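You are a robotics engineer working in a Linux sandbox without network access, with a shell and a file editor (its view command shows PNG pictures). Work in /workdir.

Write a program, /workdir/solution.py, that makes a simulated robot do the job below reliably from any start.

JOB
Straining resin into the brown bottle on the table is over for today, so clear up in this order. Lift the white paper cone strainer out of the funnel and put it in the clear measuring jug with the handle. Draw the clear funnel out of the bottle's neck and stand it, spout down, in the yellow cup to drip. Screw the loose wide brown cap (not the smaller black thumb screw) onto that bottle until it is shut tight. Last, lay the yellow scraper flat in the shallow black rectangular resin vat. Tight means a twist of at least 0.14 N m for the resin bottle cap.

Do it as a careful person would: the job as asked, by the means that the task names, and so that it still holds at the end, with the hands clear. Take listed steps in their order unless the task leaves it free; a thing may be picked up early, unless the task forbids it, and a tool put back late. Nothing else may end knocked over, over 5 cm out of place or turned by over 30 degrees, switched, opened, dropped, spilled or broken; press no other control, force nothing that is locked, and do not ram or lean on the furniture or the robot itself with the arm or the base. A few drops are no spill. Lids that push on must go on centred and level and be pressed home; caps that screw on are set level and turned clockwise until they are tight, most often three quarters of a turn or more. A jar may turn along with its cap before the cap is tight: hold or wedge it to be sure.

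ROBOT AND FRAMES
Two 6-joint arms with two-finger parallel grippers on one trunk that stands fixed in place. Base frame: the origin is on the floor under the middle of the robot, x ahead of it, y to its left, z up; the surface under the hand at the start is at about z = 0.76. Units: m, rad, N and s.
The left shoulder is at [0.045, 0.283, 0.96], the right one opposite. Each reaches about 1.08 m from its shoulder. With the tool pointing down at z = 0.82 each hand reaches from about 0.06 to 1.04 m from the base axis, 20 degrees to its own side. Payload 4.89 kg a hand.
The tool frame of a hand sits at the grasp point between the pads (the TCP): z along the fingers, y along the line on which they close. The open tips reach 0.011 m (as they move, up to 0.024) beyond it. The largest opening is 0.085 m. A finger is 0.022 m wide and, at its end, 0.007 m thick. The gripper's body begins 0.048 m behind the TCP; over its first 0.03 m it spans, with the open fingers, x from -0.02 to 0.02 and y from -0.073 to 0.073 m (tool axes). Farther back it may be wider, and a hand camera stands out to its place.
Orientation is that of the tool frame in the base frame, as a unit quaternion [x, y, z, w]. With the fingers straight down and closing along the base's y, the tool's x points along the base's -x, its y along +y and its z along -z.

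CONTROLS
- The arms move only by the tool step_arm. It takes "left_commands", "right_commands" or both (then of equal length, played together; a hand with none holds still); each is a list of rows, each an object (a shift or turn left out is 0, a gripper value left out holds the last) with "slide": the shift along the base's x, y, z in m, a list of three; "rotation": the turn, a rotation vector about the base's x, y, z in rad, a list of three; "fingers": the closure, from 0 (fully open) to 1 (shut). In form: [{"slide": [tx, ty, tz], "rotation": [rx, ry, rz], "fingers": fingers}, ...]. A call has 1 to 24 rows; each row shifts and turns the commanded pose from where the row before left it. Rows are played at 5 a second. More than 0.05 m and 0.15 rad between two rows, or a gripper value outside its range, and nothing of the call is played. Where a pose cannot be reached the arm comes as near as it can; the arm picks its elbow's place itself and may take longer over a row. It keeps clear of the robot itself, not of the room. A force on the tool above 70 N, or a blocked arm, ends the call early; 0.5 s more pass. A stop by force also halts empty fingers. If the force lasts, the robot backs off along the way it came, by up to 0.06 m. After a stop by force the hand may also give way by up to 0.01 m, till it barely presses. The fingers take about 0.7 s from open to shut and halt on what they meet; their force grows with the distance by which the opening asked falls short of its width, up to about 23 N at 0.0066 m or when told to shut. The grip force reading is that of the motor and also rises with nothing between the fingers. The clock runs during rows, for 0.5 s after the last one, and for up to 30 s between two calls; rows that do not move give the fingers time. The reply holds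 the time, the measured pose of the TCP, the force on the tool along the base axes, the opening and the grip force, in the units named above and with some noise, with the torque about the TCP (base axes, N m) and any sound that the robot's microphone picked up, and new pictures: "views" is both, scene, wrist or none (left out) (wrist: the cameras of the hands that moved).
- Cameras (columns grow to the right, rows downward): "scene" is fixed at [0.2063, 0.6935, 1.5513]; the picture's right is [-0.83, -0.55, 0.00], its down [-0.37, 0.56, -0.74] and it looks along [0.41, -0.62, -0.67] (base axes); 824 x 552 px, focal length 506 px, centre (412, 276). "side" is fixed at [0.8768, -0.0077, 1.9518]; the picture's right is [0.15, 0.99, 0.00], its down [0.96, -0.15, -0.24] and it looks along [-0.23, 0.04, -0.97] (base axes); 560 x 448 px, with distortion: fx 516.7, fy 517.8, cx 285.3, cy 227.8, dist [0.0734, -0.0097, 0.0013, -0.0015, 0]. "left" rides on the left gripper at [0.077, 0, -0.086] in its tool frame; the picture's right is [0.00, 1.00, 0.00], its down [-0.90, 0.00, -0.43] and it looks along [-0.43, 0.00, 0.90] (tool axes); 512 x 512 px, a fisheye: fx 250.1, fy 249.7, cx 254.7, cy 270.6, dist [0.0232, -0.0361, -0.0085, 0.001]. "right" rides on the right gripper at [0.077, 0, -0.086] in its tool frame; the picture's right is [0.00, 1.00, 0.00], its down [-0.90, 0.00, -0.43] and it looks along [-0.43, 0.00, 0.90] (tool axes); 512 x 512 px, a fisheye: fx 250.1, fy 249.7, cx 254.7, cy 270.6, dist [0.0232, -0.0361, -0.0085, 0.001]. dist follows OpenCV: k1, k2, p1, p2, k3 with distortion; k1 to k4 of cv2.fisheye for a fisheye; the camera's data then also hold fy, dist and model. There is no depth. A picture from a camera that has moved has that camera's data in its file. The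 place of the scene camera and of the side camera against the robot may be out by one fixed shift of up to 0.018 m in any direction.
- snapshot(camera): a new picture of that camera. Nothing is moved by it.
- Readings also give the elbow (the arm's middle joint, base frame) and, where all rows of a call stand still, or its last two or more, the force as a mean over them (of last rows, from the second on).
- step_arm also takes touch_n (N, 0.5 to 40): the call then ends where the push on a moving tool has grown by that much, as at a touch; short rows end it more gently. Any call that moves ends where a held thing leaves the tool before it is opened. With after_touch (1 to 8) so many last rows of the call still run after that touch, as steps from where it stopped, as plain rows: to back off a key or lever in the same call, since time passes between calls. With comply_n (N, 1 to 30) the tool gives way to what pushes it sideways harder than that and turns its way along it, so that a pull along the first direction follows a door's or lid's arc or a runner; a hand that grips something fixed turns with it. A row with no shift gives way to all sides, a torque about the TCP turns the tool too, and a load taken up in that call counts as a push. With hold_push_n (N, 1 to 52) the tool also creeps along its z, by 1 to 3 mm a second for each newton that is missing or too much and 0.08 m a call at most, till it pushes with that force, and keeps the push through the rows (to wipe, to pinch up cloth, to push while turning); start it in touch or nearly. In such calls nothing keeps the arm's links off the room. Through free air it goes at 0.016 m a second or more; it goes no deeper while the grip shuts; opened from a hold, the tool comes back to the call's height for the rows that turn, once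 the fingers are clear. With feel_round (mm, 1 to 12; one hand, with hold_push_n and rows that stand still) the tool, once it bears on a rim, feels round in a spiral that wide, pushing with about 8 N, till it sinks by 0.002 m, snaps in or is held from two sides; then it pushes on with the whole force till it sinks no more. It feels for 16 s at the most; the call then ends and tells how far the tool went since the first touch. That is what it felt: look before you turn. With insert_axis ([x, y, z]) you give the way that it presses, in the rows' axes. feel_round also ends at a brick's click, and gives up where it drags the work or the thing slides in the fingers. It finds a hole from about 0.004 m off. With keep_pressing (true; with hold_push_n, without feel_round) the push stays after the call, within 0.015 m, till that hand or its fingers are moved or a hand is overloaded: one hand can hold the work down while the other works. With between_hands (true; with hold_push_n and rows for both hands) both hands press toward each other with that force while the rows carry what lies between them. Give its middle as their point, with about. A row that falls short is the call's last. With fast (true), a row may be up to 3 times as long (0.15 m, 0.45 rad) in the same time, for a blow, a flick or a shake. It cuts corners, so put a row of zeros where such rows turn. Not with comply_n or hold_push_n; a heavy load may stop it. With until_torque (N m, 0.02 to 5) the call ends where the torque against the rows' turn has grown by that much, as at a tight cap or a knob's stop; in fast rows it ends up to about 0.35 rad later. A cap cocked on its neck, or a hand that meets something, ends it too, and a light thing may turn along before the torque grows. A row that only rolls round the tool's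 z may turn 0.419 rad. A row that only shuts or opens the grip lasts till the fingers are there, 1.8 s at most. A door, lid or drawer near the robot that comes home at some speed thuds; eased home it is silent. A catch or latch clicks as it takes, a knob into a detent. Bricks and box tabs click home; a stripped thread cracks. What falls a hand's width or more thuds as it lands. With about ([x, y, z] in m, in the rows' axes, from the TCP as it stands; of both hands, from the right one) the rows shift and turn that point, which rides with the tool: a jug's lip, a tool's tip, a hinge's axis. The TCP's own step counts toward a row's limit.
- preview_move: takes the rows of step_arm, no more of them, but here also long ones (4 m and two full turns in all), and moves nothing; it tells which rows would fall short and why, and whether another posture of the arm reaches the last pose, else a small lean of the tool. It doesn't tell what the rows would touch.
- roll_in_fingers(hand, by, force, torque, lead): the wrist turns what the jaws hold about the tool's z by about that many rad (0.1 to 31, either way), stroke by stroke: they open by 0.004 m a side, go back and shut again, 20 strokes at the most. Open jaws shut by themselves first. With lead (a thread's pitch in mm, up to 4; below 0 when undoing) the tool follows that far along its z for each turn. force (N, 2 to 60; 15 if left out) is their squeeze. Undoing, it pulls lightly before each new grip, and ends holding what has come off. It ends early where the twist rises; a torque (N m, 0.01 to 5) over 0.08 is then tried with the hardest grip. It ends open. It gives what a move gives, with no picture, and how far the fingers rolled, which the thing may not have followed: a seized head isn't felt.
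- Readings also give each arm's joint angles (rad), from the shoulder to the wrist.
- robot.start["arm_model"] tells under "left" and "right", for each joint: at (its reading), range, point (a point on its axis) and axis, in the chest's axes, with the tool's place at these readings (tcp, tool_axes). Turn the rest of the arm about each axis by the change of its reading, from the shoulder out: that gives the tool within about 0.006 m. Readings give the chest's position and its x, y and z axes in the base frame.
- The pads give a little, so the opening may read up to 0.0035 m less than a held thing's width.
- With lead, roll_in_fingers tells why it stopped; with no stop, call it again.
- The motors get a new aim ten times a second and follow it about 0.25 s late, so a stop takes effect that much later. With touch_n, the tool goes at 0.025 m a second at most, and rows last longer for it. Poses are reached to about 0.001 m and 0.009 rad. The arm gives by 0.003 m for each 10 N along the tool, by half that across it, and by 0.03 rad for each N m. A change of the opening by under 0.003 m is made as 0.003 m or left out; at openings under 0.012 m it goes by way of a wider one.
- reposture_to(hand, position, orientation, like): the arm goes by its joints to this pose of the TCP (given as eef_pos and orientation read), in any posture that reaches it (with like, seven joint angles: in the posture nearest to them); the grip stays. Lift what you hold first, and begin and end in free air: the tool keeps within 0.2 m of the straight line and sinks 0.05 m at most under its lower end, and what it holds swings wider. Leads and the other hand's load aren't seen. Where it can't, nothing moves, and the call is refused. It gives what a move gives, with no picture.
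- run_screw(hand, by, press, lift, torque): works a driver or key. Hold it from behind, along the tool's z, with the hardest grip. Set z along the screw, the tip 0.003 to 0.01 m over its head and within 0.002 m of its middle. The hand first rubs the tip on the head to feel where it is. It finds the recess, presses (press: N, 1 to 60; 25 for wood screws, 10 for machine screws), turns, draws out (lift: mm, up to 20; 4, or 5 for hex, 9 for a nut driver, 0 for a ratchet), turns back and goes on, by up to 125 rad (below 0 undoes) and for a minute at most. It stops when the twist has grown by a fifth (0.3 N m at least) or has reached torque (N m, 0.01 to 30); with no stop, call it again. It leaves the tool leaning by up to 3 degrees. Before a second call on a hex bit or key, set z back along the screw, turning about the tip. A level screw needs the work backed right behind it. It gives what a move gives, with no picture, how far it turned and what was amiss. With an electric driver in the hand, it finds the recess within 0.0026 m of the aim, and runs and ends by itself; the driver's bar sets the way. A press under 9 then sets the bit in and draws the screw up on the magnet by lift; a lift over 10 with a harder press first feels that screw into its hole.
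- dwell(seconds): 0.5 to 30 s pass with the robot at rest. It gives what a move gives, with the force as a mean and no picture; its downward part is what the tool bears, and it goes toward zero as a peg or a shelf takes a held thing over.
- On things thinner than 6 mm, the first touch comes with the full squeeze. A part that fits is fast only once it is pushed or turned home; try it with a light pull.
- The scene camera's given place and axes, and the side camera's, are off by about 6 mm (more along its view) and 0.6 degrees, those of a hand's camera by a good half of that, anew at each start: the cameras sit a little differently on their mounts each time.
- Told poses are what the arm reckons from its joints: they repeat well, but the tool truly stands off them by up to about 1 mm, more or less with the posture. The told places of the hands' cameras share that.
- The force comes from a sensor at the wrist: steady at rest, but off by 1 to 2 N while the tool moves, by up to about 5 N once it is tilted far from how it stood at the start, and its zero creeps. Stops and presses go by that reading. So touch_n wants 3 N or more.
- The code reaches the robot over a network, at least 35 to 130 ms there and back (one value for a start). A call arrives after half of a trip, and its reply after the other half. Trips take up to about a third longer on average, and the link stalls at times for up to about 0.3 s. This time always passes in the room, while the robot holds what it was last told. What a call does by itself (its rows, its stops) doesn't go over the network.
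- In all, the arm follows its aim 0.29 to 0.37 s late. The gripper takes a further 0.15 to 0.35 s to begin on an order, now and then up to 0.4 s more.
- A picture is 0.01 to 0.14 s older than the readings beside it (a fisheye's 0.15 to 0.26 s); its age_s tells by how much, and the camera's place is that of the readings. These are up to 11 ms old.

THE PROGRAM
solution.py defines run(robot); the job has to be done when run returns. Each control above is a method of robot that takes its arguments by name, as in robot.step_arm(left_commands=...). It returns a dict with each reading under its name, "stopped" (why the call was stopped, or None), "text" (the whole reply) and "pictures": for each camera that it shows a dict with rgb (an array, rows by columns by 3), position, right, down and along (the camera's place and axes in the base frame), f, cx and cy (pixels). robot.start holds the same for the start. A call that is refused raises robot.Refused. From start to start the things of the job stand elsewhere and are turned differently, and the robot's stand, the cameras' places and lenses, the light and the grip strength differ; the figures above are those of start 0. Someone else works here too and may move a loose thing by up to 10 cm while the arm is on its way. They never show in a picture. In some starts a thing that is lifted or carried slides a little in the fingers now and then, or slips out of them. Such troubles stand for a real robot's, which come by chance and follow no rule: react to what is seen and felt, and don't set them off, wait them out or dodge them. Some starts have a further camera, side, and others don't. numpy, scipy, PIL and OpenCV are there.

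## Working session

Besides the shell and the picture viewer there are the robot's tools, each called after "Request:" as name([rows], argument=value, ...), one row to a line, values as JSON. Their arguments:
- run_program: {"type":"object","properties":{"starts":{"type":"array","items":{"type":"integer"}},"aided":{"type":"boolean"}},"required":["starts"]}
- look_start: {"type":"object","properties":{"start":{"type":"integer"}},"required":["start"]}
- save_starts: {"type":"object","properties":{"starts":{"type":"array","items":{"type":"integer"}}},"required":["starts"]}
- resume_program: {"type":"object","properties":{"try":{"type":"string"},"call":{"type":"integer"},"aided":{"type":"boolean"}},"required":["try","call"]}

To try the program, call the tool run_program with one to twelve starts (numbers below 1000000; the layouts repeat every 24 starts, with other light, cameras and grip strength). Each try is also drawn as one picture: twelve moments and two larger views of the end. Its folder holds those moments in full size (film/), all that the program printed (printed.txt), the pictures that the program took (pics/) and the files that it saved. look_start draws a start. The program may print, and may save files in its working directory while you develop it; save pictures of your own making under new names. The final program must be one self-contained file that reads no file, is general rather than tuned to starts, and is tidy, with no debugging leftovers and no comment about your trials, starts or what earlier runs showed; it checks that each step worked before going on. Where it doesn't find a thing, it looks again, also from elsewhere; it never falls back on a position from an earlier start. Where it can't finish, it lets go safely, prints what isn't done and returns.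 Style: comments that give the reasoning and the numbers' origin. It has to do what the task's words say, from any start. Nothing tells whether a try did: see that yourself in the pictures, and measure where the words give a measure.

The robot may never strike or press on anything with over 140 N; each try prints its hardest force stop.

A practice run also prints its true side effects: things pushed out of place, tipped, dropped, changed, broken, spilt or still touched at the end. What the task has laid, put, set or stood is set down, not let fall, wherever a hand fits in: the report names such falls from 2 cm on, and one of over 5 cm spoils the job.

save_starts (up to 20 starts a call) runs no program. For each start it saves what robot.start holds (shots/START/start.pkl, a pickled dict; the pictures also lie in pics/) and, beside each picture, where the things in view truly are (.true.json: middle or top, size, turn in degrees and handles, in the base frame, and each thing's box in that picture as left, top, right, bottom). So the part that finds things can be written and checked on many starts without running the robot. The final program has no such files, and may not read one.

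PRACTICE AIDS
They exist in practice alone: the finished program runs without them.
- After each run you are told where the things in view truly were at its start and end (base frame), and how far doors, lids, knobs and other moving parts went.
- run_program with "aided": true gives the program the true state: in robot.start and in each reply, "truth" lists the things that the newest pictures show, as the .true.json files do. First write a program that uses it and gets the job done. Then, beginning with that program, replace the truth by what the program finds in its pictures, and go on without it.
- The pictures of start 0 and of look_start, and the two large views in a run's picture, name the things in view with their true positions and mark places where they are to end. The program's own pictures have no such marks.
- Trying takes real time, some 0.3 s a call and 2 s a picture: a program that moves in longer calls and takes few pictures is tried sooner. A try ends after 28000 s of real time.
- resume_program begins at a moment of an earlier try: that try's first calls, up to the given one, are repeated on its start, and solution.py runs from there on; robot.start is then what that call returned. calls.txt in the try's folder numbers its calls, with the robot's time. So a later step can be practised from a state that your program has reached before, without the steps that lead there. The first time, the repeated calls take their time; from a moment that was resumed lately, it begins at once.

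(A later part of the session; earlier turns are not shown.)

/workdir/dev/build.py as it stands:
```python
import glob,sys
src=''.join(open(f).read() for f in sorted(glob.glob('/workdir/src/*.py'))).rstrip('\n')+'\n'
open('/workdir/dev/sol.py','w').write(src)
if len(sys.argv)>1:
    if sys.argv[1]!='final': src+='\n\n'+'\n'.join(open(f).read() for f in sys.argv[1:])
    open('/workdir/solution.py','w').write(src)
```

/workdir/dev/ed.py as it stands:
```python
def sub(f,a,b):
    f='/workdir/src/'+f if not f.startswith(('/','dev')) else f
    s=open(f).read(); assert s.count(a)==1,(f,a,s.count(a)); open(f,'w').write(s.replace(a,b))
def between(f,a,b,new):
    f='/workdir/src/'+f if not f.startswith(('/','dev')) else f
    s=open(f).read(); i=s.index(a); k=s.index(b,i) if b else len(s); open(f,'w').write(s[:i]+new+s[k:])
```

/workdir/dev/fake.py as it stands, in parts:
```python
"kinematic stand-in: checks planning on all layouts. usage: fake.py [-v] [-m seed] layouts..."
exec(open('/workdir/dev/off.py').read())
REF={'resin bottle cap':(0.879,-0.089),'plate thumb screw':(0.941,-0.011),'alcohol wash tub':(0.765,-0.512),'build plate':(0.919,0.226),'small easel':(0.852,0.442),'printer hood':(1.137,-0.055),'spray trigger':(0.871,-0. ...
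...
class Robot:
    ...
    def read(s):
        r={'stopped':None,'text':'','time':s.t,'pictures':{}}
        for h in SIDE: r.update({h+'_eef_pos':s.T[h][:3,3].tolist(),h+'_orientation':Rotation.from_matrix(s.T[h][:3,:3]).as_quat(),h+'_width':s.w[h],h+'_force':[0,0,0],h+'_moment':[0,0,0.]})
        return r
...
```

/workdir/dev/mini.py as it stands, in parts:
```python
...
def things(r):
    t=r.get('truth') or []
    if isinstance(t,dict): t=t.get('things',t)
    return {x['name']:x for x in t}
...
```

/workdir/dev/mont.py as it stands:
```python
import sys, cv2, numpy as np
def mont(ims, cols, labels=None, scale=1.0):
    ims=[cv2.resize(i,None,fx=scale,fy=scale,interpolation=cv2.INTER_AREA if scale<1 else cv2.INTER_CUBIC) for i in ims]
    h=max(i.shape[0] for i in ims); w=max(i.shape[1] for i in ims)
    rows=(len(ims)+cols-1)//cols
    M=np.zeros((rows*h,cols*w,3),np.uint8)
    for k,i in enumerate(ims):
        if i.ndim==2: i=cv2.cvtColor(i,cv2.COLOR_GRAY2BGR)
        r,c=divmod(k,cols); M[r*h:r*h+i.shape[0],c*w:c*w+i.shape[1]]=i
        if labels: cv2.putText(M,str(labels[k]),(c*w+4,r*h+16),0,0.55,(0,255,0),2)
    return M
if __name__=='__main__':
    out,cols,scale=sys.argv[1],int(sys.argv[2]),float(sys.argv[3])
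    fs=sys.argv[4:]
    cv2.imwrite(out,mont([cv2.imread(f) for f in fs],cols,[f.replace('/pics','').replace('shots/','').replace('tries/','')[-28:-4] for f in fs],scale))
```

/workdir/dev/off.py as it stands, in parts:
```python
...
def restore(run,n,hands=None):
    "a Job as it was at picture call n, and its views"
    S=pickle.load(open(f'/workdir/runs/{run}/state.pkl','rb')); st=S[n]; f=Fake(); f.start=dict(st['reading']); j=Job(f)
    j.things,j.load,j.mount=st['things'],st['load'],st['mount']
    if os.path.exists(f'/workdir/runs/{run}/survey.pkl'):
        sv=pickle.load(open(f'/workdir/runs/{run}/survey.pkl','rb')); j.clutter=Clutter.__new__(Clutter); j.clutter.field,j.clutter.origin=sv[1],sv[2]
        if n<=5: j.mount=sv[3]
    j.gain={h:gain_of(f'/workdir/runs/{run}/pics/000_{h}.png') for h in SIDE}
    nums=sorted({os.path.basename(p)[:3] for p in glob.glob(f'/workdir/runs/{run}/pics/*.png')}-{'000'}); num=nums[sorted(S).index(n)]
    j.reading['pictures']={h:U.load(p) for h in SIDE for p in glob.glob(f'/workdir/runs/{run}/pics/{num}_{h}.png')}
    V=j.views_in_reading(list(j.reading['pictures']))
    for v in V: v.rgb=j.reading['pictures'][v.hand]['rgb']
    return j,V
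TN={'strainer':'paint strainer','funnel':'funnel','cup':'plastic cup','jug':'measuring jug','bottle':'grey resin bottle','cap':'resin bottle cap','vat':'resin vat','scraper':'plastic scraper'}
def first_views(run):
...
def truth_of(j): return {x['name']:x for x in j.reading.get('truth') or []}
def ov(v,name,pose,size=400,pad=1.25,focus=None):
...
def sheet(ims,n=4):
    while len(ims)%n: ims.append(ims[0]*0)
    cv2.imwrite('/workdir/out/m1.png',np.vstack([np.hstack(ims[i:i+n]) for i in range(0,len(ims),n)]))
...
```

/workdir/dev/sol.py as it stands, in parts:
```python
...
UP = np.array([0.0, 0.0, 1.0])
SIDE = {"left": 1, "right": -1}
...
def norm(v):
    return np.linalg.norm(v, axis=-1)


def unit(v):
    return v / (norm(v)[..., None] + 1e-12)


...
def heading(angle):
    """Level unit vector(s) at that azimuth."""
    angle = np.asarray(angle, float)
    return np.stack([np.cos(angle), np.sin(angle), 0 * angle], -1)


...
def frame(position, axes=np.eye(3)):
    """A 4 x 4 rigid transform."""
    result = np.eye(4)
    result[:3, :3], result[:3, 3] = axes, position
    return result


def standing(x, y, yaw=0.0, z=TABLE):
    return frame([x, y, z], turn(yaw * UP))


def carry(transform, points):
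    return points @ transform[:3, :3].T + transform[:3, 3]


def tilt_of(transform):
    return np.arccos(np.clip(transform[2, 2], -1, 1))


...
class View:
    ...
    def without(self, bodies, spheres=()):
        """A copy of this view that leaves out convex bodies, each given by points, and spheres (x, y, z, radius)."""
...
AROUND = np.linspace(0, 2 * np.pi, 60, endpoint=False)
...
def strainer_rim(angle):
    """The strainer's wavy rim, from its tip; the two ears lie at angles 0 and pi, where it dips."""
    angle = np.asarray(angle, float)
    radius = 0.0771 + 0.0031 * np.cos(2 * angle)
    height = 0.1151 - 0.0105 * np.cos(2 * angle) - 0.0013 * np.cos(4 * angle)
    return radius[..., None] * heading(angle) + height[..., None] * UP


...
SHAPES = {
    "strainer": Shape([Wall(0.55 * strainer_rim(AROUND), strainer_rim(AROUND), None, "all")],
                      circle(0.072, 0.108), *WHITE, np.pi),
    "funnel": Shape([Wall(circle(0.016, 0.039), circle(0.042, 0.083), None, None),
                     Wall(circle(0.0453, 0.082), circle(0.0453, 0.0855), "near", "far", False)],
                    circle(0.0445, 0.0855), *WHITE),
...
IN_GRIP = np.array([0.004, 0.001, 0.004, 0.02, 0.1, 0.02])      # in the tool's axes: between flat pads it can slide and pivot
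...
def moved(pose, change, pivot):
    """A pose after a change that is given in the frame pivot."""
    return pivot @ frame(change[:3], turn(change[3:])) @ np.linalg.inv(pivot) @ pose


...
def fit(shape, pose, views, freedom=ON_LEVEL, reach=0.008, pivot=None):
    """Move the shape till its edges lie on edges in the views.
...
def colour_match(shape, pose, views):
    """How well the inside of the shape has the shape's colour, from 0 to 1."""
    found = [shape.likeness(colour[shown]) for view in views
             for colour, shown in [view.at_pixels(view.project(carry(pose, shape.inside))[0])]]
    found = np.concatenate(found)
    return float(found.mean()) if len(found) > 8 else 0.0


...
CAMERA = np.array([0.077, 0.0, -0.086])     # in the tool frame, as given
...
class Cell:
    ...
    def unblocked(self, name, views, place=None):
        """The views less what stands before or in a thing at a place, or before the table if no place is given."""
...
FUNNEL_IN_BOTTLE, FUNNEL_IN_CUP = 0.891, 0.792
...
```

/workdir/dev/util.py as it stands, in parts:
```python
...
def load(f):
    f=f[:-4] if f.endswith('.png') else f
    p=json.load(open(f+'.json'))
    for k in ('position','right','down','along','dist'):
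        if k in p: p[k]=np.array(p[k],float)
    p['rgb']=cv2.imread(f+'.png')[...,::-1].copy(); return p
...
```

```bash
cd /workdir && python dev/lg.py -a 031_start37 | sed -n '/#105/,/#134/p' | cut -c1-190; cat > /tmp/t.py <<'E'
exec(open('/workdir/dev/off.py').read())
ims=[]
S=pickle.load(open('runs/031_start37/state.pkl','rb')); K=[k for k in sorted(S) if 112<k<132]; print(K)
for n in K[:5]:
    j,V=restore('031_start37',n)
    for v in V:
        im=ov(j.unblocked('scraper',[v],j.things['scraper'])[0],'scraper',j.things['scraper'],400,1.4); cv2.putText(im,f'{n} {v.hand}',(5,15),0,0.5,(0,255,255)); ims.append(im)
j,V=restore('031_start39',17); x,y=j.things['bottle'][:2,3]; cone=carry(j.things['strainer'],np.r_[[np.zeros(3)],strainer_rim(AROUND)])
ims=ims[:7]+[ov(V[0].without([cone]),'funnel',standing(x,y,0,FUNNEL_IN_BOTTLE),400,1.6)]
sheet(ims)
E
python /tmp/t.py
```

```text
   #105 t291 search (scraper 0.450) -> True NOTE scraper [0.947, -0.287, 0.76] tilt 0 yaw -128 | err [1, 2, 0] tilt 0 yaw -129.0 [(0.97, 0.91), (0.66, 0.19)] cpu 3.0
   #105 t291 recover () -> None  cpu 3.2
   #105 t291 plan_pick (scraper) -> (right .)
   #108 t302 spot (scraper) -> 0.978 scraper [0.946, -0.288, 0.76] tilt 0 yaw -129 | err [0, 1, 0] tilt 0 yaw -129.0
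   #110 t306 spot (scraper) -> 0.850 scraper [0.946, -0.288, 0.76] tilt 0 yaw -129 | err [0, 1, 0] tilt 0 yaw -129.0
   #112 t310 spot (scraper) -> 0.848 scraper [0.947, -0.288, 0.76] tilt 0 yaw -129 | err [1, 1, 0] tilt 0 yaw -129.0
   #113 t312 grip (right scraper . 0.050) -> True w 0.0224 cpu 1.3
   #115 t314 check_load (right) -> 0.957 scraper [0.946, -0.288, 0.803] tilt 1 yaw -128 | err [0, 1, 3] tilt 0 yaw -128.0 w 0.0224
   #117 t323 watch (left [0.689, -0.228, 0.787] 0.600) -> None
   #118 t324 check_load (right) -> 0.498 scraper [0.689, -0.23, 0.804] tilt 2 yaw -91 | err [0, 9, 3] tilt 1 yaw -91.0 w 0.0224
   #118 t324 spot (vat) -> 0.659 vat [0.689, -0.228, 0.76] tilt 0 yaw 88 | err [0, 1, 0] tilt 0 yaw -91.0
   #118 t324 line_up (scraper vat) -> [-0.0002, -0.0011, 0.0] [0.56 0.73 0.42 0.76]
   #119 t325 bring (right 0.043) -> (. [0.689, -0.244, 0.79, -1.597, -0.081, -0.004])
   #121 t328 check_load (right) -> 0.541 scraper [0.691, -0.229, 0.8] tilt 2 yaw -92 | err [2, 10, 14] tilt 2 yaw -92.0 w 0.0224
   #121 t328 spot (vat) -> 0.640 vat [0.689, -0.228, 0.76] tilt 0 yaw 88 | err [0, 1, 1] tilt 0 yaw -91.0
   #121 t328 line_up (scraper vat) -> [-0.0005, -0.0021, 0.0] [0.6  0.72 0.58 0.75]
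   #125 t338 watch (left [0.689, -0.228, 0.787] 0.600) -> None
   #126 t339 check_load (right) -> 0.558 scraper [0.69, -0.228, 0.807] tilt 0 yaw -92 | err [2, 10, 14] tilt 4 yaw -91.0 w 0.0224
   #126 t339 spot (vat) -> 0.623 vat [0.689, -0.228, 0.76] tilt 0 yaw 88 | err [0, 1, 1] tilt 0 yaw -91.0
   #126 t339 line_up (scraper vat) -> [-0.0002, 0.0012, 0.0] [0.5  0.73 0.58 0.74]
   #128 t342 check_load (right) -> 0.559 scraper [0.689, -0.228, 0.806] tilt 1 yaw -92 | err [1, 9, 14] tilt 5 yaw -91.0 w 0.0224
   #128 t342 spot (vat) -> 0.619 vat [0.689, -0.228, 0.76] tilt 0 yaw 88 | err [0, 1, 1] tilt 0 yaw -91.0
   #128 t342 line_up (scraper vat) -> [-0.0004, 0.0, 0.0] [0.48 0.72 0.64 0.71]
   #129 t343 bring (right 0.043) -> (. [0.687, -0.241, 0.779, -1.578, -0.014, -0.013])
   #130 step_arm STOP ['touch'] [[0.687, -0.241, 0.809]]
   #131 t345 check_load (right) -> 0.513 scraper [0.689, -0.226, 0.793] tilt 5 yaw -91 | err [2, 13, 15] tilt 9 yaw -90.0 w 0.0224
   #131 t345 spot (vat) -> 0.656 vat [0.689, -0.228, 0.76] tilt 0 yaw 89 | err [0, 1, 1] tilt 0 yaw -91.0
   #131 t345 line_up (scraper vat) -> [0.0001, -0.0022, 0.0] [0.53 0.61 0.63 0.76]
   #132 step_arm STOP ['touch'] [[0.687, -0.241, 0.807]]
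   #133 t348 check_load (right) -> 0.505 scraper [0.688, -0.226, 0.792] tilt 4 yaw -91 | err [2, 13, 16] tilt 10 yaw -90.0 w 0.0224
   #133 t348 spot (vat) -> 0.649 vat [0.688, -0.228, 0.76] tilt 0 yaw 89 | err [-1, 1, 1] tilt 0 yaw -91.0
   #133 t348 line_up (scraper vat) -> [-0.0, -0.0022, 0.0] [0.58 0.67 0.58 0.83]
   #137 t359 watch (left [0.688, -0.228, 0.787] 0.600) -> None
   #138 t360 check_load (right) -> 0.582 scraper [0.688, -0.23, 0.805] tilt 1 yaw -91 | err [2, 9, 16] tilt 5 yaw -90.0 w 0.0224
   #138 t360 spot (vat) -> 0.657 vat [0.689, -0.228, 0.76] tilt 0 yaw 88 | err [0, 1, 1] tilt 0 yaw -91.0
   #138 t360 line_up (scraper vat) -> [-0.0003, -0.0013, 0.0] [0.57 0.7  0.61 0.77]
   #140 t362 check_load (right) -> 0.575 scraper [0.689, -0.225, 0.808] tilt 1 yaw -91 | err [2, 14, 18] tilt 6 yaw -90.0 w 0.0224
   #140 t362 spot (vat) -> 0.639 vat [0.689, -0.228, 0.76] tilt 0 yaw 89 | err [0, 1, 1] tilt 0 yaw -91.0
   #140 t362 line_up (scraper vat) -> [-0.0004, -0.0, 0.0] [0.58 0.69 0.54 0.75]
   #142 t364 check_load (right) -> 0.549 scraper [0.689, -0.226, 0.808] tilt 0 yaw -91 | err [2, 15, 20] tilt 6 yaw -90.0 w 0.0224
   #142 t364 spot (vat) -> 0.644 vat [0.69, -0.228, 0.76] tilt 0 yaw 88 | err [1, 1, 1] tilt 0 yaw -91.0
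   #142 t364 line_up (scraper vat) -> [-0.0006, -0.0008, 0.0] [0.6  0.7  0.46 0.77]
   #144 t366 check_load (right) -> 0.481 scraper [0.689, -0.227, 0.804] tilt 3 yaw -92 | err [2, 17, 17] tilt 5 yaw -91.0 w 0.0224
   #144 t366 spot (vat) -> 0.669 vat [0.69, -0.229, 0.76] tilt 0 yaw 88 | err [1, 0, 1] tilt 0 yaw -91.0
   #144 t366 line_up (scraper vat) -> [-0.0005, -0.0003, 0.0] [0.63 0.71 0.31 0.81]
   #145 t368 bring (right 0.043) -> (. [0.687, -0.25, 0.777, -1.58, -0.055, -0.002])  cpu 1.8
   #146 step_arm STOP ['touch'] [[0.687, -0.25, 0.808]]
   #147 t370 check_load (right) -> 0.406 scraper [0.689, -0.229, 0.796] tilt 0 yaw -92 | err [2, 17, 19] tilt 11 yaw -90.0 w 0.0224
   #147 t370 spot (vat) -> 0.649 vat [0.689, -0.228, 0.76] tilt 0 yaw 88 | err [0, 1, 1] tilt 0 yaw -91.0
   #147 t370 line_up (scraper vat) -> [-0.0002, -0.0038, 0.0] [0.5  0.68 0.42 0.83]
   #148 step_arm STOP ['touch'] [[0.687, -0.25, 0.807]]
   #149 t373 check_load (right) -> 0.379 scraper [0.689, -0.229, 0.794] tilt 0 yaw -92 | err [2, 18, 19] tilt 11 yaw -90.0 w 0.0224
   #149 t373 spot (vat) -> 0.650 vat [0.689, -0.228, 0.76] tilt 0 yaw 88 | err [0, 1, 1] tilt 0 yaw -91.0
   #149 t373 line_up (scraper vat) -> [-0.0002, -0.0034, 0.0] [0.5  0.69 0.37 0.83]
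   #151 t375 watch (left [0.689, -0.228, 0.787] 0.600) -> None
   #152 t376 check_load (right) -> 0.563 scraper [0.689, -0.231, 0.805] tilt 0 yaw -92 | err [2, 17, 18] tilt 11 yaw -90.0 w 0.0224
   #152 t376 spot (vat) -> 0.642 vat [0.689, -0.228, 0.76] tilt 0 yaw 88 | err [0, 1, 1] tilt 0 yaw -91.0
   #152 t376 line_up (scraper vat) -> [-0.0003, 0.0003, 0.0] [0.68 0.69 0.41 0.78]
   #154 t378 check_load (right) -> 0.553 scraper [0.689, -0.23, 0.807] tilt 1 yaw -92 | err [2, 14, 19] tilt 11 yaw -90.0 w 0.0224
   #154 t378 spot (vat) -> 0.637 vat [0.689, -0.228, 0.76] tilt 0 yaw 88 | err [0, 1, 1] tilt 0 yaw -91.0
   #154 t378 line_up (scraper vat) -> [-0.0002, -0.0008, 0.0] [0.68 0.71 0.42 0.75]
   #155 t380 bring (right 0.043) -> (. [0.687, -0.247, 0.776, -1.579, -0.083, -0.007])
   #156 step_arm STOP ['touch'] [[0.685, -0.247, 0.807]]
   #157 t382 check_load (right) -> 0.428 scraper [0.687, -0.229, 0.795] tilt 2 yaw -92 | err [2, 15, 19] tilt 11 yaw -91.0 w 0.0224
   #157 t382 spot (vat) -> 0.635 vat [0.689, -0.228, 0.76] tilt 0 yaw 88 | err [0, 1, 1] tilt 0 yaw -91.0
   #157 t382 line_up (scraper vat) -> [-0.0005, -0.0027, 0.0] [0.62 0.67 0.49 0.78]
   #158 step_arm STOP ['touch'] [[0.685, -0.247, 0.806]]
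   #159 t385 check_load (right) -> 0.445 scraper [0.687, -0.227, 0.79] tilt 3 yaw -92 | err [2, 16, 15] tilt 11 yaw -91.0 w 0.0224
   #159 t385 spot (vat) -> 0.634 vat [0.689, -0.228, 0.76] tilt 0 yaw 88 | err [0, 1, 1] tilt 0 yaw -91.0
   #159 t385 line_up (scraper vat) -> [-0.0004, -0.0029, 0.0] [0.65 0.7  0.41 0.82]
   #163 t396 watch (left [0.689, -0.228, 0.787] 0.600) -> None
   #164 t397 check_load (right) -> 0.540 scraper [0.689, -0.231, 0.807] tilt 1 yaw -91 | err [2, 12, 16] tilt 9 yaw -90.0 w 0.0224
   #164 t397 spot (vat) -> 0.635 vat [0.689, -0.228, 0.76] tilt 0 yaw 88 | err [0, 1, 1] tilt 0 yaw -91.0
   #164 t397 line_up (scraper vat) -> [-0.0002, -0.0028, 0.0] [0.59 0.71 0.54 0.75]
   #165 t398 bring (right 0.043) -> (. [0.687, -0.248, 0.778, -1.58, -0.135, -0.006])
   #166 step_arm STOP ['touch'] [[0.686, -0.249, 0.809]]
   #167 t401 check_load (right) -> 0.452 scraper [0.688, -0.23, 0.795] tilt 1 yaw -92 | err [2, 14, 18] tilt 11 yaw -90.0 w 0.0224
   #167 t401 spot (vat) -> 0.649 vat [0.689, -0.228, 0.76] tilt 0 yaw 88 | err [0, 1, 1] tilt 0 yaw -91.0
   #167 t401 line_up (scraper vat) -> [-0.0003, -0.0049, 0.0] [0.46 0.7  0.52 0.79]
   #168 step_arm STOP ['touch'] [[0.686, -0.25, 0.807]]
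   #169 t403 check_load (right) -> 0.465 scraper [0.688, -0.23, 0.79] tilt 4 yaw -92 | err [2, 14, 15] tilt 11 yaw -90.0 w 0.0224
   #169 t403 spot (vat) -> 0.632 vat [0.689, -0.228, 0.76] tilt 0 yaw 88 | err [0, 1, 1] tilt 0 yaw -91.0
   #169 t403 line_up (scraper vat) -> [-0.0002, -0.0047, 0.0] [0.55 0.66 0.45 0.79]
   #173 t415 watch (left [0.689, -0.228, 0.787] 0.600) -> None
   #174 t416 check_load (right) -> 0.545 scraper [0.689, -0.23, 0.807] tilt 2 yaw -91 | err [2, 14, 16] tilt 15 yaw -90.0 w 0.0224
   #174 t416 spot (vat) -> 0.657 vat [0.689, -0.228, 0.76] tilt 0 yaw 88 | err [0, 1, 1] tilt 0 yaw -91.0
   #174 t416 line_up (scraper vat) -> [-0.0004, -0.0012, 0.0] [0.63 0.7  0.48 0.77]
   #175 t417 bring (right 0.043) -> (. [0.687, -0.247, 0.779, -1.575, -0.102, -0.006])
   #176 step_arm STOP ['touch'] [[0.686, -0.247, 0.807]]
   #177 t420 check_load (right) -> 0.422 scraper [0.687, -0.229, 0.794] tilt 0 yaw -92 | err [1, 14, 19] tilt 11 yaw -90.0 w 0.0224
   #177 t420 spot (vat) -> 0.656 vat [0.689, -0.228, 0.76] tilt 0 yaw 89 | err [0, 1, 1] tilt 0 yaw -91.0
   #177 t420 line_up (scraper vat) -> [0.0, -0.0039, 0.0] [0.5  0.7  0.41 0.82]
   #178 step_arm STOP ['touch'] [[0.686, -0.247, 0.807]]
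   #179 t422 check_load (right) -> 0.463 scraper [0.688, -0.228, 0.79] tilt 3 yaw -92 | err [2, 16, 15] tilt 11 yaw -90.0 w 0.0224
   #179 t422 spot (vat) -> 0.665 vat [0.689, -0.228, 0.76] tilt 0 yaw 89 | err [0, 1, 1] tilt 0 yaw -91.0
   #179 t422 line_up (scraper vat) -> [-0.0002, -0.0029, 0.0] [0.67 0.71 0.39 0.84]
   #180 put (right) RAISED Trouble('the scraper does not go into the vat')
   #180 move (scraper) RAISED Trouble('the scraper does not go into the vat')
   #184 t438 recover () -> None
   #185 t439 check_load (right) -> 0.442 scraper [0.434, -0.442, 1.129] tilt 32 yaw 39 | err [-13, -8, 9] tilt 37 yaw 41.0 w 0.0224
   #187 t448 watch (left [0.689, -0.228, 0.787] 0.600) -> None
   #188 t448 check_load (right) -> 0.502 scraper [0.69, -0.227, 0.795] tilt 0 yaw 89 | err [-2, -12, 5] tilt 4 yaw 89.0 w 0.0220
   #188 t448 spot (vat) -> 0.532 vat [0.687, -0.228, 0.76] tilt 0 yaw 89 | err [-2, 1, 1] tilt 0 yaw -91.0
   #188 t448 line_up (scraper vat) -> [-0.0003, 0.0016, 0.0] [0.52 0.64 0.45 0.62]
   #190 t451 check_load (right) -> 0.518 scraper [0.687, -0.225, 0.807] tilt 0 yaw 89 | err [-2, -11, 7] tilt 4 yaw 89.0 w 0.0220
   #190 t451 spot (vat) -> 0.534 vat [0.687, -0.228, 0.76] tilt 0 yaw 89 | err [-2, 1, 1] tilt 0 yaw -91.0
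   #190 t451 line_up (scraper vat) -> [0.0003, 0.0059, 0.0] [0.49 0.66 0.47 0.59]
   #192 t453 check_load (right) -> 0.452 scraper [0.687, -0.223, 0.807] tilt 2 yaw 89 | err [-2, -11, 8] tilt 3 yaw 89.0 w 0.0220
   #192 t453 spot (vat) -> 0.531 vat [0.687, -0.229, 0.76] tilt 0 yaw 89 | err [-2, 0, 1] tilt 0 yaw -91.0
   #192 t453 line_up (scraper vat) -> [0.0002, 0.0042, 0.0] [0.42 0.65 0.46 0.61]
   #194 t456 check_load (right) -> 0.477 scraper [0.687, -0.225, 0.805] tilt 0 yaw 89 | err [-2, -12, 6] tilt 5 yaw 89.0 w 0.0220
   #194 t456 spot (vat) -> 0.503 vat [0.687, -0.227, 0.76] tilt 0 yaw 88 | err [-2, 2, 1] tilt 0 yaw -91.0
   #194 t456 line_up (scraper vat) -> [-0.0001, -0.0043, 0.0] [0.59 0.62 0.46 0.61]
   #196 t458 check_load (right) -> 0.448 scraper [0.687, -0.232, 0.806] tilt 1 yaw 89 | err [-2, -15, 7] tilt 4 yaw 89.0 w 0.0220
   #196 t458 spot (vat) -> 0.534 vat [0.687, -0.229, 0.76] tilt 0 yaw 89 | err [-2, 0, 1] tilt 0 yaw -91.0
   #196 t458 line_up (scraper vat) -> [-0.0001, 0.0011, 0.0] [0.44 0.57 0.42 0.63]
   #198 t461 check_load (right) -> 0.471 scraper [0.688, -0.227, 0.805] tilt 1 yaw 89 | err [-2, -13, 6] tilt 5 yaw 89.0 w 0.0220
   #198 t461 spot (vat) -> 0.521 vat [0.687, -0.229, 0.76] tilt 0 yaw 88 | err [-2, 0, 1] tilt 0 yaw -91.0
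   #198 t461 line_up (scraper vat) -> [0.0001, 0.0023, 0.0] [0.46 0.61 0.45 0.61]
   #199 t462 bring (right 0.043) -> (. [0.689, -0.214, 0.788, 1.543, -0.184, 0.0])  cpu 3.4
   #201 t465 check_load (right) -> 0.488 scraper [0.687, -0.227, 0.791] tilt 2 yaw 88 | err [-2, -13, 8] tilt 4 yaw 88.0 w 0.0220
   #201 t465 spot (vat) -> 0.559 vat [0.687, -0.229, 0.76] tilt 0 yaw 89 | err [-2, 0, 1] tilt 0 yaw -91.0
   #201 t465 line_up (scraper vat) -> [-0.0, 0.0013, 0.0] [0.53 0.62 0.45 0.64]
   #202 step_arm STOP ['touch'] [[0.689, -0.214, 0.807]]
   #203 t467 check_load (right) -> 0.598 scraper [0.687, -0.219, 0.786] tilt 2 yaw 88 | err [-2, -5, 11] tilt 11 yaw 88.0 w 0.0220
   #203 t467 spot (vat) -> 0.597 vat [0.687, -0.229, 0.76] tilt 0 yaw 89 | err [-2, 0, 1] tilt 0 yaw -91.0
   #203 t467 line_up (scraper vat) -> [-0.0002, -0.001, 0.0] [0.64 0.55 0.34 0.77]
   #207 t478 watch (left [0.687, -0.229, 0.787] 0.600) -> None
   #208 t478 check_load (right) -> 0.560 scraper [0.687, -0.229, 0.8] tilt 5 yaw 89 | err [-2, -6, 5] tilt 9 yaw 89.0 w 0.0220
   #208 t478 spot (vat) -> 0.548 vat [0.687, -0.23, 0.76] tilt 0 yaw 88 | err [-2, -1, 1] tilt 0 yaw -91.0
   #208 t478 line_up (scraper vat) -> [-0.0001, 0.0007, 0.0] [0.62 0.68 0.53 0.67]
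   #210 t481 check_load (right) -> 0.896 scraper [0.688, -0.223, 0.803] tilt 5 yaw 88 | err [-1, 0, 2] tilt 5 yaw 88.0 w 0.0220
   #210 t481 spot (vat) -> 0.520 vat [0.689, -0.229, 0.76] tilt 0 yaw 87 | err [0, 0, 1] tilt 0 yaw -91.0
   #210 t481 line_up (scraper vat) -> [-0.0004, 0.0, 0.0] [0.95 0.67 0.87 0.53]
   #212 t484 check_load (right) -> 0.903 scraper [0.689, -0.229, 0.806] tilt 0 yaw 88 | err [-1, 0, 3] tilt 0 yaw 88.0 w 0.0220
   #212 t484 spot (vat) -> 0.561 vat [0.689, -0.229, 0.76] tilt 0 yaw 88 | err [0, 0, 1] tilt 0 yaw -91.0
   #212 t484 line_up (scraper vat) -> [-0.0004, -0.0003, 0.0] [0.95 0.74 0.86 0.62]
   #213 t485 bring (right 0.043) -> (. [0.69, -0.225, 0.792, 1.532, -0.372, 0.006])  cpu 1.6
   #215 t488 check_load (right) -> 0.923 scraper [0.688, -0.229, 0.791] tilt 0 yaw 88 | err [-1, 0, 4] tilt 1 yaw 88.0 w 0.0220
   #215 t488 spot (vat) -> 0.566 vat [0.688, -0.23, 0.76] tilt 0 yaw 87 | err [-1, -1, 1] tilt 0 yaw -91.0
   #215 t488 line_up (scraper vat) -> [-0.0001, 0.0, 0.0] [0.94 0.7  0.88 0.6 ]
   #216 step_arm STOP ['touch'] [[0.691, -0.224, 0.793]]
   #217 t491 check_load (right) -> 0.751 scraper [0.688, -0.231, 0.766] tilt 2 yaw 87 | err [-2, -2, 4] tilt 0 yaw 88.0 w 0.0220
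   #217 t491 spot (vat) -> 0.549 vat [0.688, -0.229, 0.76] tilt 0 yaw 88 | err [-1, 0, 1] tilt 0 yaw -91.0
   #217 t491 line_up (scraper vat) -> [0.0001, 0.0051, 0.0] [0.64 0.68 0.64 0.78]
   #219 t494 put (right) -> None  cpu 6.8
   #220 t496 spot (scraper) -> 0.896 scraper [0.688, -0.231, 0.767] tilt 3 yaw 88 | err [-2, -2, 5] tilt 0 yaw 88.0
   #220 t496 move (scraper) -> None  cpu 7.4
   plan stra:l funn:l cap:r left:l12.5 righ:r2.6 roll7.5 scra:r scra:r
[115, 118, 121, 126, 128, 131]
```

View /workdir/out/m1.png

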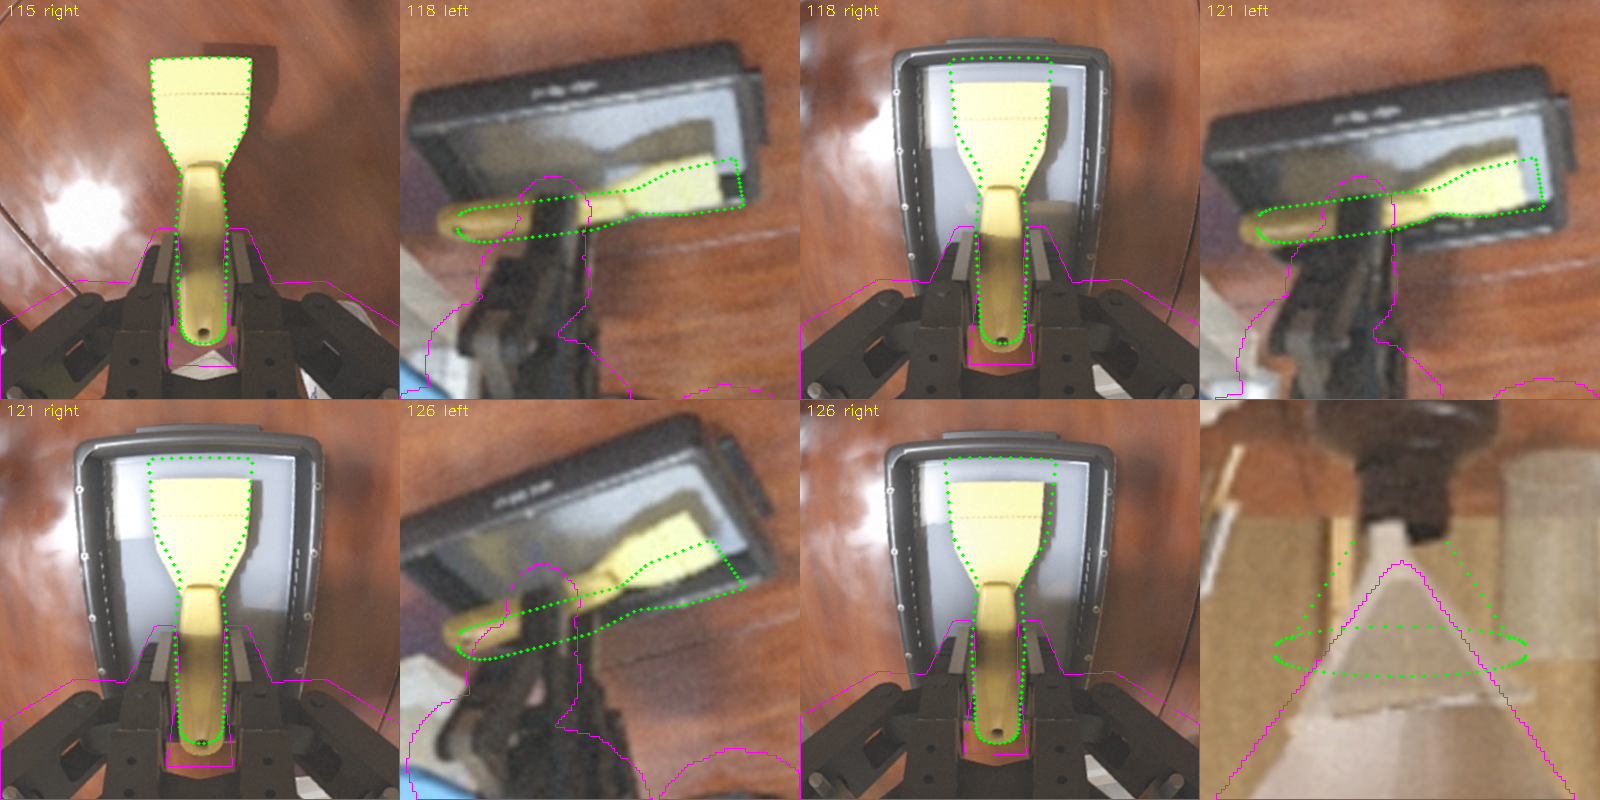

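```bash
cd /workdir && cat > /tmp/cl.py <<'E'
exec(open('/workdir/dev/off.py').read())
import re
MID={'strainer':0.063,'funnel':0.043,'cap':0.011,'scraper':0.005}
cases=[]
for f in sorted(glob.glob('runs/02[01]*/log.txt')+glob.glob('runs/03*/log.txt')):
    for l in open(f):
        m=re.match(r'#(\d+) t\d+ check_load \((\w+)\) -> \S+ (\w+).*err',l)
        if m: cases.append((f.split('/')[1],int(m[1]),m[2],m[3]))
H=[(0,0,0)]+[(r*np.cos(a),r*np.sin(a),0) for r,k,o in ((0.008,6,0),(0.016,12,0)) for a in np.arange(k)*2*np.pi/k+o]+[(0.023,0,0),(0,0,0.17),(0,0,-0.17)]
out=[]; last=None
for run,n,hand,name in cases[int(sys.argv[1])::2]:
    try: j,V=restore(run,n)
    except Exception as e: continue
    t=truth_of(j).get(TN[name])
    if not t or not j.load[hand]: continue
    c=np.array(t['centre'],float)
    if name=='funnel': c-=0.0045*heading(np.radians(t['yaw']))
    tool=j.tool(hand); V=j.unblocked(name,V,j.things[name]); down=unit(tool[:3,1]*tool[2,1]-UP); side=np.cross(tool[:3,1],down); R=[]; t0=time.process_time()
    for a,b,w in H:
        g=frame(a*down+b*side)@moved(j.things[name],np.array([0,0,0,0,w,0]),tool); p,s=fit(SHAPES[name],g,V,IN_GRIP,0.008,tool)
        R.append([s,*(carry(p,MID[name]*UP)-c),np.degrees(tilt_of(p))-t['tilt'],colour_match(SHAPES[name],p,V)])
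    out.append((run,n,name,len(V),np.array(R),carry(j.things[name],MID[name]*UP)-c,time.process_time()-t0))
pickle.dump((H,out),open(f'/tmp/cl{sys.argv[1]}.pkl','wb'))
E
python /tmp/cl.py 0 & sleep 2; python /tmp/cl.py 1; wait
cat > /tmp/t.py <<'E'
import pickle,numpy as np
np.set_printoptions(precision=2,suppress=True,linewidth=200)
H,A=pickle.load(open('/tmp/cl0.pkl','rb')); A+=pickle.load(open('/tmp/cl1.pkl','rb'))[1]; H=np.array(H); A.sort(key=lambda a:a[:2])
print(len(A),np.mean([a[-1] for a in A]))
size=np.hypot(H[:,0],H[:,1])+abs(H[:,2])*0.05
def ev(label,pen,use,show=False):
    bad={}; 
    for run,n,name,nv,R,e0,_ in A:
        k=np.argmax(np.where(use,R[:,0]-pen,-9)); e=np.linalg.norm(R[k,1:4])*1000
        if e>6.5:
            bad[name]=bad.get(name,0)+1
            if show: print('   ',run,n,name,nv,'k',k,H[k]*1000,'sup',R[0,0].round(2),R[k,0].round(2),'err',R[k,1:4]*1000,'prior',e0*1000,'best',(np.linalg.norm(R[:,1:4],axis=1)*1000).min().round(1))
    print(label,bad)
ev('none',0*size,size==0); ev('down',3*size,(abs(H[:,1])<1e-6)&(H[:,0]>=0)&(H[:,2]==0))
for c in (0,0.04,0.08,0.12): ev(f'all {c}',c*(size>0)+3*size,size>=0)
ev('noturn',0.04*(size>0)+3*size,H[:,2]==0)
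ev('x',0.04*(size>0)+3*size,size>=0,True)
E
python /tmp/t.py
```

```text
458 0.18144534677729243
none {'strainer': 7, 'funnel': 4, 'scraper': 36}
down {'strainer': 3, 'funnel': 7, 'cap': 1, 'scraper': 40}
all 0 {'strainer': 3, 'funnel': 4, 'cap': 3, 'scraper': 16}
all 0.04 {'strainer': 4, 'funnel': 4, 'cap': 3, 'scraper': 14}
all 0.08 {'strainer': 5, 'funnel': 3, 'cap': 2, 'scraper': 13}
all 0.12 {'strainer': 5, 'funnel': 3, 'cap': 2, 'scraper': 13}
noturn {'strainer': 4, 'funnel': 4, 'cap': 3, 'scraper': 14}
    020_start5 27 strainer 2 k 16 [ -0. -16.   0.] sup 0.25 0.41 err [ 2.1  17.4   4.46] prior [-7.93 14.59  0.98] best 11.7
    021_start12 38 strainer 1 k 17 [  8.   -13.86   0.  ] sup 0.14 0.35 err [18.69  0.96 -4.69] prior [2.19 1.82 1.8 ] best 2.6
    021_start12 62 funnel 1 k 16 [ -0. -16.   0.] sup 0.32 0.42 err [22.51 -3.37  5.64] prior [ 1.34 -1.41  2.42] best 4.1
    021_start12 65 funnel 1 k 20 [  0.   0. 170.] sup 0.14 0.34 err [-10.44  -3.55  -1.2 ] prior [ 3.25 -3.81 -1.3 ] best 3.7
    021_start12 68 funnel 2 k 16 [ -0. -16.   0.] sup 0.21 0.33 err [20.6  -1.04  2.27] prior [ 2.43 -2.58 -1.4 ] best 3.6
    021_start12 70 funnel 2 k 7 [16.  0.  0.] sup 0.27 0.39 err [ -2.1   -6.01 -12.18] prior [-0.53  1.14  2.04] best 4.4
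    021_start12 83 cap 1 k 11 [-8.   13.86  0.  ] sup 0.27 0.4 err [-21.54  -4.9    9.99] prior [-0.77  0.39  0.  ] best 1.0
    021_start12 92 cap 2 k 4 [-8.  0.  0.] sup 0.53 0.69 err [-1.84  0.46 15.65] prior [-1.4   1.28  0.97] best 1.9
    021_start12 94 cap 2 k 13 [-16.   0.   0.] sup 0.37 0.63 err [-2.37  2.57 22.43] prior [-1.5   1.57  1.4 ] best 3.4
    021_start12 125 scraper 1 k 19 [23.  0.  0.] sup 0.3 0.93 err [ -0.23  -1.   -36.2 ] prior [-0.52 -1.    0.1 ] best 1.7
    021_start12 148 scraper 1 k 19 [23.  0.  0.] sup 0.35 0.78 err [  1.46  -1.28 -33.19] prior [ 0.68 -0.79 -0.1 ] best 4.1
    021_start12 156 scraper 2 k 4 [-8.  0.  0.] sup 0.33 0.91 err [ 1.03 -2.56 18.5 ] prior [ 0.65 -1.66  1.89] best 4.6
    021_start12 158 scraper 2 k 13 [-16.   0.   0.] sup 0.41 0.94 err [-1.1   0.31 25.68] prior [ 0.29 -1.68  2.29] best 1.4
    021_start4 20 strainer 1 k 0 [0. 0. 0.] sup 0.68 0.68 err [-5.42  2.    4.55] prior [-5.86 -0.7   8.36] best 2.0
    021_start9 30 strainer 2 k 0 [0. 0. 0.] sup 0.53 0.53 err [-3.08  6.1   3.15] prior [-2.83  3.84  2.09] best 2.2
    031_start23 149 scraper 1 k 19 [23.  0.  0.] sup 0.38 0.88 err [ -0.54  -0.52 -32.19] prior [-0.06 -0.55  0.7 ] best 1.3
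    031_start23 152 scraper 1 k 10 [ 0. 16.  0.] sup 0.48 0.59 err [-15.41   6.41   0.28] prior [-0.08 -0.19  2.75] best 3.0
    031_start23 157 scraper 2 k 4 [-8.  0.  0.] sup 0.51 0.8 err [-0.55  0.65 19.22] prior [-0.07 -0.2   3.43] best 4.9
    031_start23 164 scraper 2 k 7 [16.  0.  0.] sup 0.37 0.82 err [  3.32  -1.9  -14.65] prior [0.68 0.04 3.43] best 3.2
    031_start23 169 scraper 2 k 14 [-13.86  -8.     0.  ] sup 0.53 0.84 err [ 2.4  -0.34 18.17] prior [ 0.39 -0.17  3.01] best 2.4
    031_start23 171 scraper 2 k 2 [4.   6.93 0.  ] sup 0.35 0.52 err [-8.05  2.46 -7.67] prior [-1.25 -0.01  0.07] best 1.6
    031_start37 149 scraper 2 k 20 [  0.   0. 170.] sup 0.35 0.49 err [ 0.77 18.81 28.98] prior [ 2.24 17.74 18.85] best 8.9
    031_start37 152 scraper 2 k 16 [ -0. -16.   0.] sup 0.55 0.75 err [0.8  0.48 6.67] prior [ 2.01 18.29 18.64] best 6.1
    031_start37 157 scraper 2 k 16 [ -0. -16.   0.] sup 0.41 0.62 err [ 0.62 -6.35  5.54] prior [ 2.09 14.49 18.52] best 2.9
    031_start41 129 scraper 2 k 5 [-4.   -6.93  0.  ] sup 0.59 0.73 err [ 5.21 -1.75  4.25] prior [0.8  0.47 2.83] best 2.4
x {'strainer': 4, 'funnel': 4, 'cap': 3, 'scraper': 14}
```

```bash
cd /workdir && python - <<'E'
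import pickle,glob,os,json,numpy as np
for run in ('021_start12','031_start23','031_start37','031_start41','020_start5'):
    S=pickle.load(open(f'runs/{run}/state.pkl','rb')); nums=sorted({os.path.basename(p)[:3] for p in glob.glob(f'runs/{run}/pics/*.png')}-{'000'})
    print(run,len(S),len(nums),[(k,n) for k,n in zip(sorted(S),nums)][:14])
E
head -22 runs/031_start23/calls.txt | cut -c1-150; ls runs/031_start23/pics/*.png | head -30 | xargs -n1 basename | tr '\n' ' '
```

```text
021_start12 63 64 [(1, '001'), (2, '002'), (3, '004'), (4, '005'), (5, '006'), (8, '011'), (10, '014'), (12, '016'), (20, '024'), (21, '028'), (22, '029'), (23, '031'), (24, '032'), (27, '033')]
031_start23 72 73 [(1, '001'), (2, '002'), (3, '004'), (4, '005'), (5, '006'), (8, '011'), (10, '014'), (12, '016'), (18, '025'), (19, '026'), (20, '028'), (21, '029'), (22, '030'), (25, '035')]
031_start37 85 85 [(1, '001'), (2, '002'), (3, '004'), (4, '005'), (5, '006'), (8, '011'), (10, '014'), (12, '016'), (17, '024'), (19, '026'), (23, '032'), (26, '035'), (28, '038'), (31, '042')]
031_start41 52 52 [(1, '001'), (2, '002'), (3, '004'), (4, '005'), (5, '006'), (8, '011'), (10, '014'), (12, '016'), (17, '024'), (19, '026'), (23, '032'), (26, '036'), (28, '038'), (31, '042')]
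020_start5 53 53 [(1, '001'), (2, '002'), (3, '004'), (4, '005'), (5, '006'), (8, '011'), (10, '014'), (16, '022'), (18, '024'), (22, '030'), (25, '033'), (27, '036'), (30, '040'), (33, '044')]
1 3.4 s step_arm
2 6.7 s step_arm
3 9.2 s step_arm
4 11.3 s step_arm
5 14.9 s step_arm
6 39.7 s step_arm
7 43.8 s step_arm
8 44.6 s step_arm
9 47.2 s step_arm
10 48.1 s step_arm
11 50.6 s step_arm
12 51.5 s step_arm
13 53.1 s step_arm
14 56.9 s step_arm
15 59.0 s step_arm
16 62.3 s step_arm
17 65.9 s step_arm
18 68.2 s step_arm
19 71.5 s step_arm
20 74.1 s step_arm
21 76.2 s step_arm
22 79.7 s step_arm
000_left.png 000_right.png 000_scene.png 000_side.png 001_left.png 001_right.png 002_left.png 002_right.png 004_left.png 004_right.png 005_left.png 005_right.png 006_left.png 006_right.png 011_left.png 014_left.png 016_left.png 025_left.png 025_right.png 026_left.png 026_right.png 028_left.png 028_right.png 029_left.png 029_right.png 030_left.png 030_right.png 035_left.png 038_left.png 041_left.png 
```

```bash
cd /workdir && cat > /tmp/e.py <<'E'
exec(open('/workdir/dev/ed.py').read())
sub('dev/off.py',"num=nums[sorted(S).index(n)]","""i=sorted(S).index(n)
    def off(num): return max(norm(np.array(json.load(open(p))['position'])-carry(j.tool(h),CAMERA)) for h in SIDE for p in glob.glob(f'/workdir/runs/{run}/pics/{num}_{h}.json'))
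    num=min(nums[i:i+1+len(nums)-len(S)],key=lambda x:round(off(x)/0.0004))""")
E
python /tmp/e.py; python /tmp/cl.py 0 & sleep 2; python /tmp/cl.py 1; wait; sed -i 's/ev(.x.,0.04/ev("x",0.08/' /tmp/t.py; python /tmp/t.py
cat > /tmp/t2.py <<'E'
exec(open('/workdir/dev/off.py').read())
ims=[]
for run,n in (('020_start5',25),('020_start5',27),('021_start4',20),('021_start9',30),('031_start41',129)):
    j,V=restore(run,n); name=[l[0] for l in j.load.values() if l][0]
    for v in V:
        im=ov(j.unblocked(name,[v],j.things[name])[0],name,j.things[name],400,1.4); cv2.putText(im,f'{run} {n} {v.hand}',(5,15),0,0.5,(0,255,255)); ims.append(im)
sheet(ims[:12])
E
python /tmp/t2.py
```

```text
458 0.18069556651746724
none {'strainer': 7, 'funnel': 3, 'scraper': 33}
down {'strainer': 3, 'funnel': 3, 'scraper': 33}
all 0 {'strainer': 3, 'scraper': 6}
all 0.04 {'strainer': 4, 'scraper': 4}
all 0.08 {'strainer': 5, 'funnel': 1, 'scraper': 4}
all 0.12 {'strainer': 5, 'funnel': 1, 'scraper': 4}
noturn {'strainer': 4, 'scraper': 4}
    020_start5 18 strainer 1 k 0 [0. 0. 0.] sup 0.59 0.59 err [-2.55  8.32  6.49] prior [-2.5   8.6  11.41] best 1.4
    020_start5 27 strainer 2 k 16 [ -0. -16.   0.] sup 0.25 0.41 err [ 2.1  17.4   4.46] prior [-7.93 14.59  0.98] best 11.7
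    021_start12 38 strainer 1 k 17 [  8.   -13.86   0.  ] sup 0.14 0.35 err [18.69  0.96 -4.69] prior [2.19 1.82 1.8 ] best 2.6
    021_start4 20 strainer 1 k 0 [0. 0. 0.] sup 0.68 0.68 err [-5.42  2.    4.55] prior [-5.86 -0.7   8.36] best 2.0
    021_start8 50 funnel 2 k 0 [0. 0. 0.] sup 0.59 0.59 err [ 4.51 -5.27  4.25] prior [ 7.34 -5.43  1.87] best 1.4
    021_start9 30 strainer 2 k 0 [0. 0. 0.] sup 0.53 0.53 err [-3.08  6.1   3.15] prior [-2.83  3.84  2.09] best 2.2
    031_start37 149 scraper 2 k 20 [  0.   0. 170.] sup 0.35 0.49 err [ 0.77 18.81 28.98] prior [ 2.24 17.74 18.85] best 8.9
    031_start37 152 scraper 2 k 16 [ -0. -16.   0.] sup 0.55 0.75 err [0.8  0.48 6.67] prior [ 2.01 18.29 18.64] best 6.1
    031_start37 157 scraper 2 k 16 [ -0. -16.   0.] sup 0.41 0.62 err [ 0.62 -6.35  5.54] prior [ 2.09 14.49 18.52] best 2.9
    031_start41 129 scraper 2 k 5 [-4.   -6.93  0.  ] sup 0.59 0.73 err [ 5.21 -1.75  4.25] prior [0.8  0.47 2.83] best 2.4
x {'strainer': 5, 'funnel': 1, 'scraper': 4}
```

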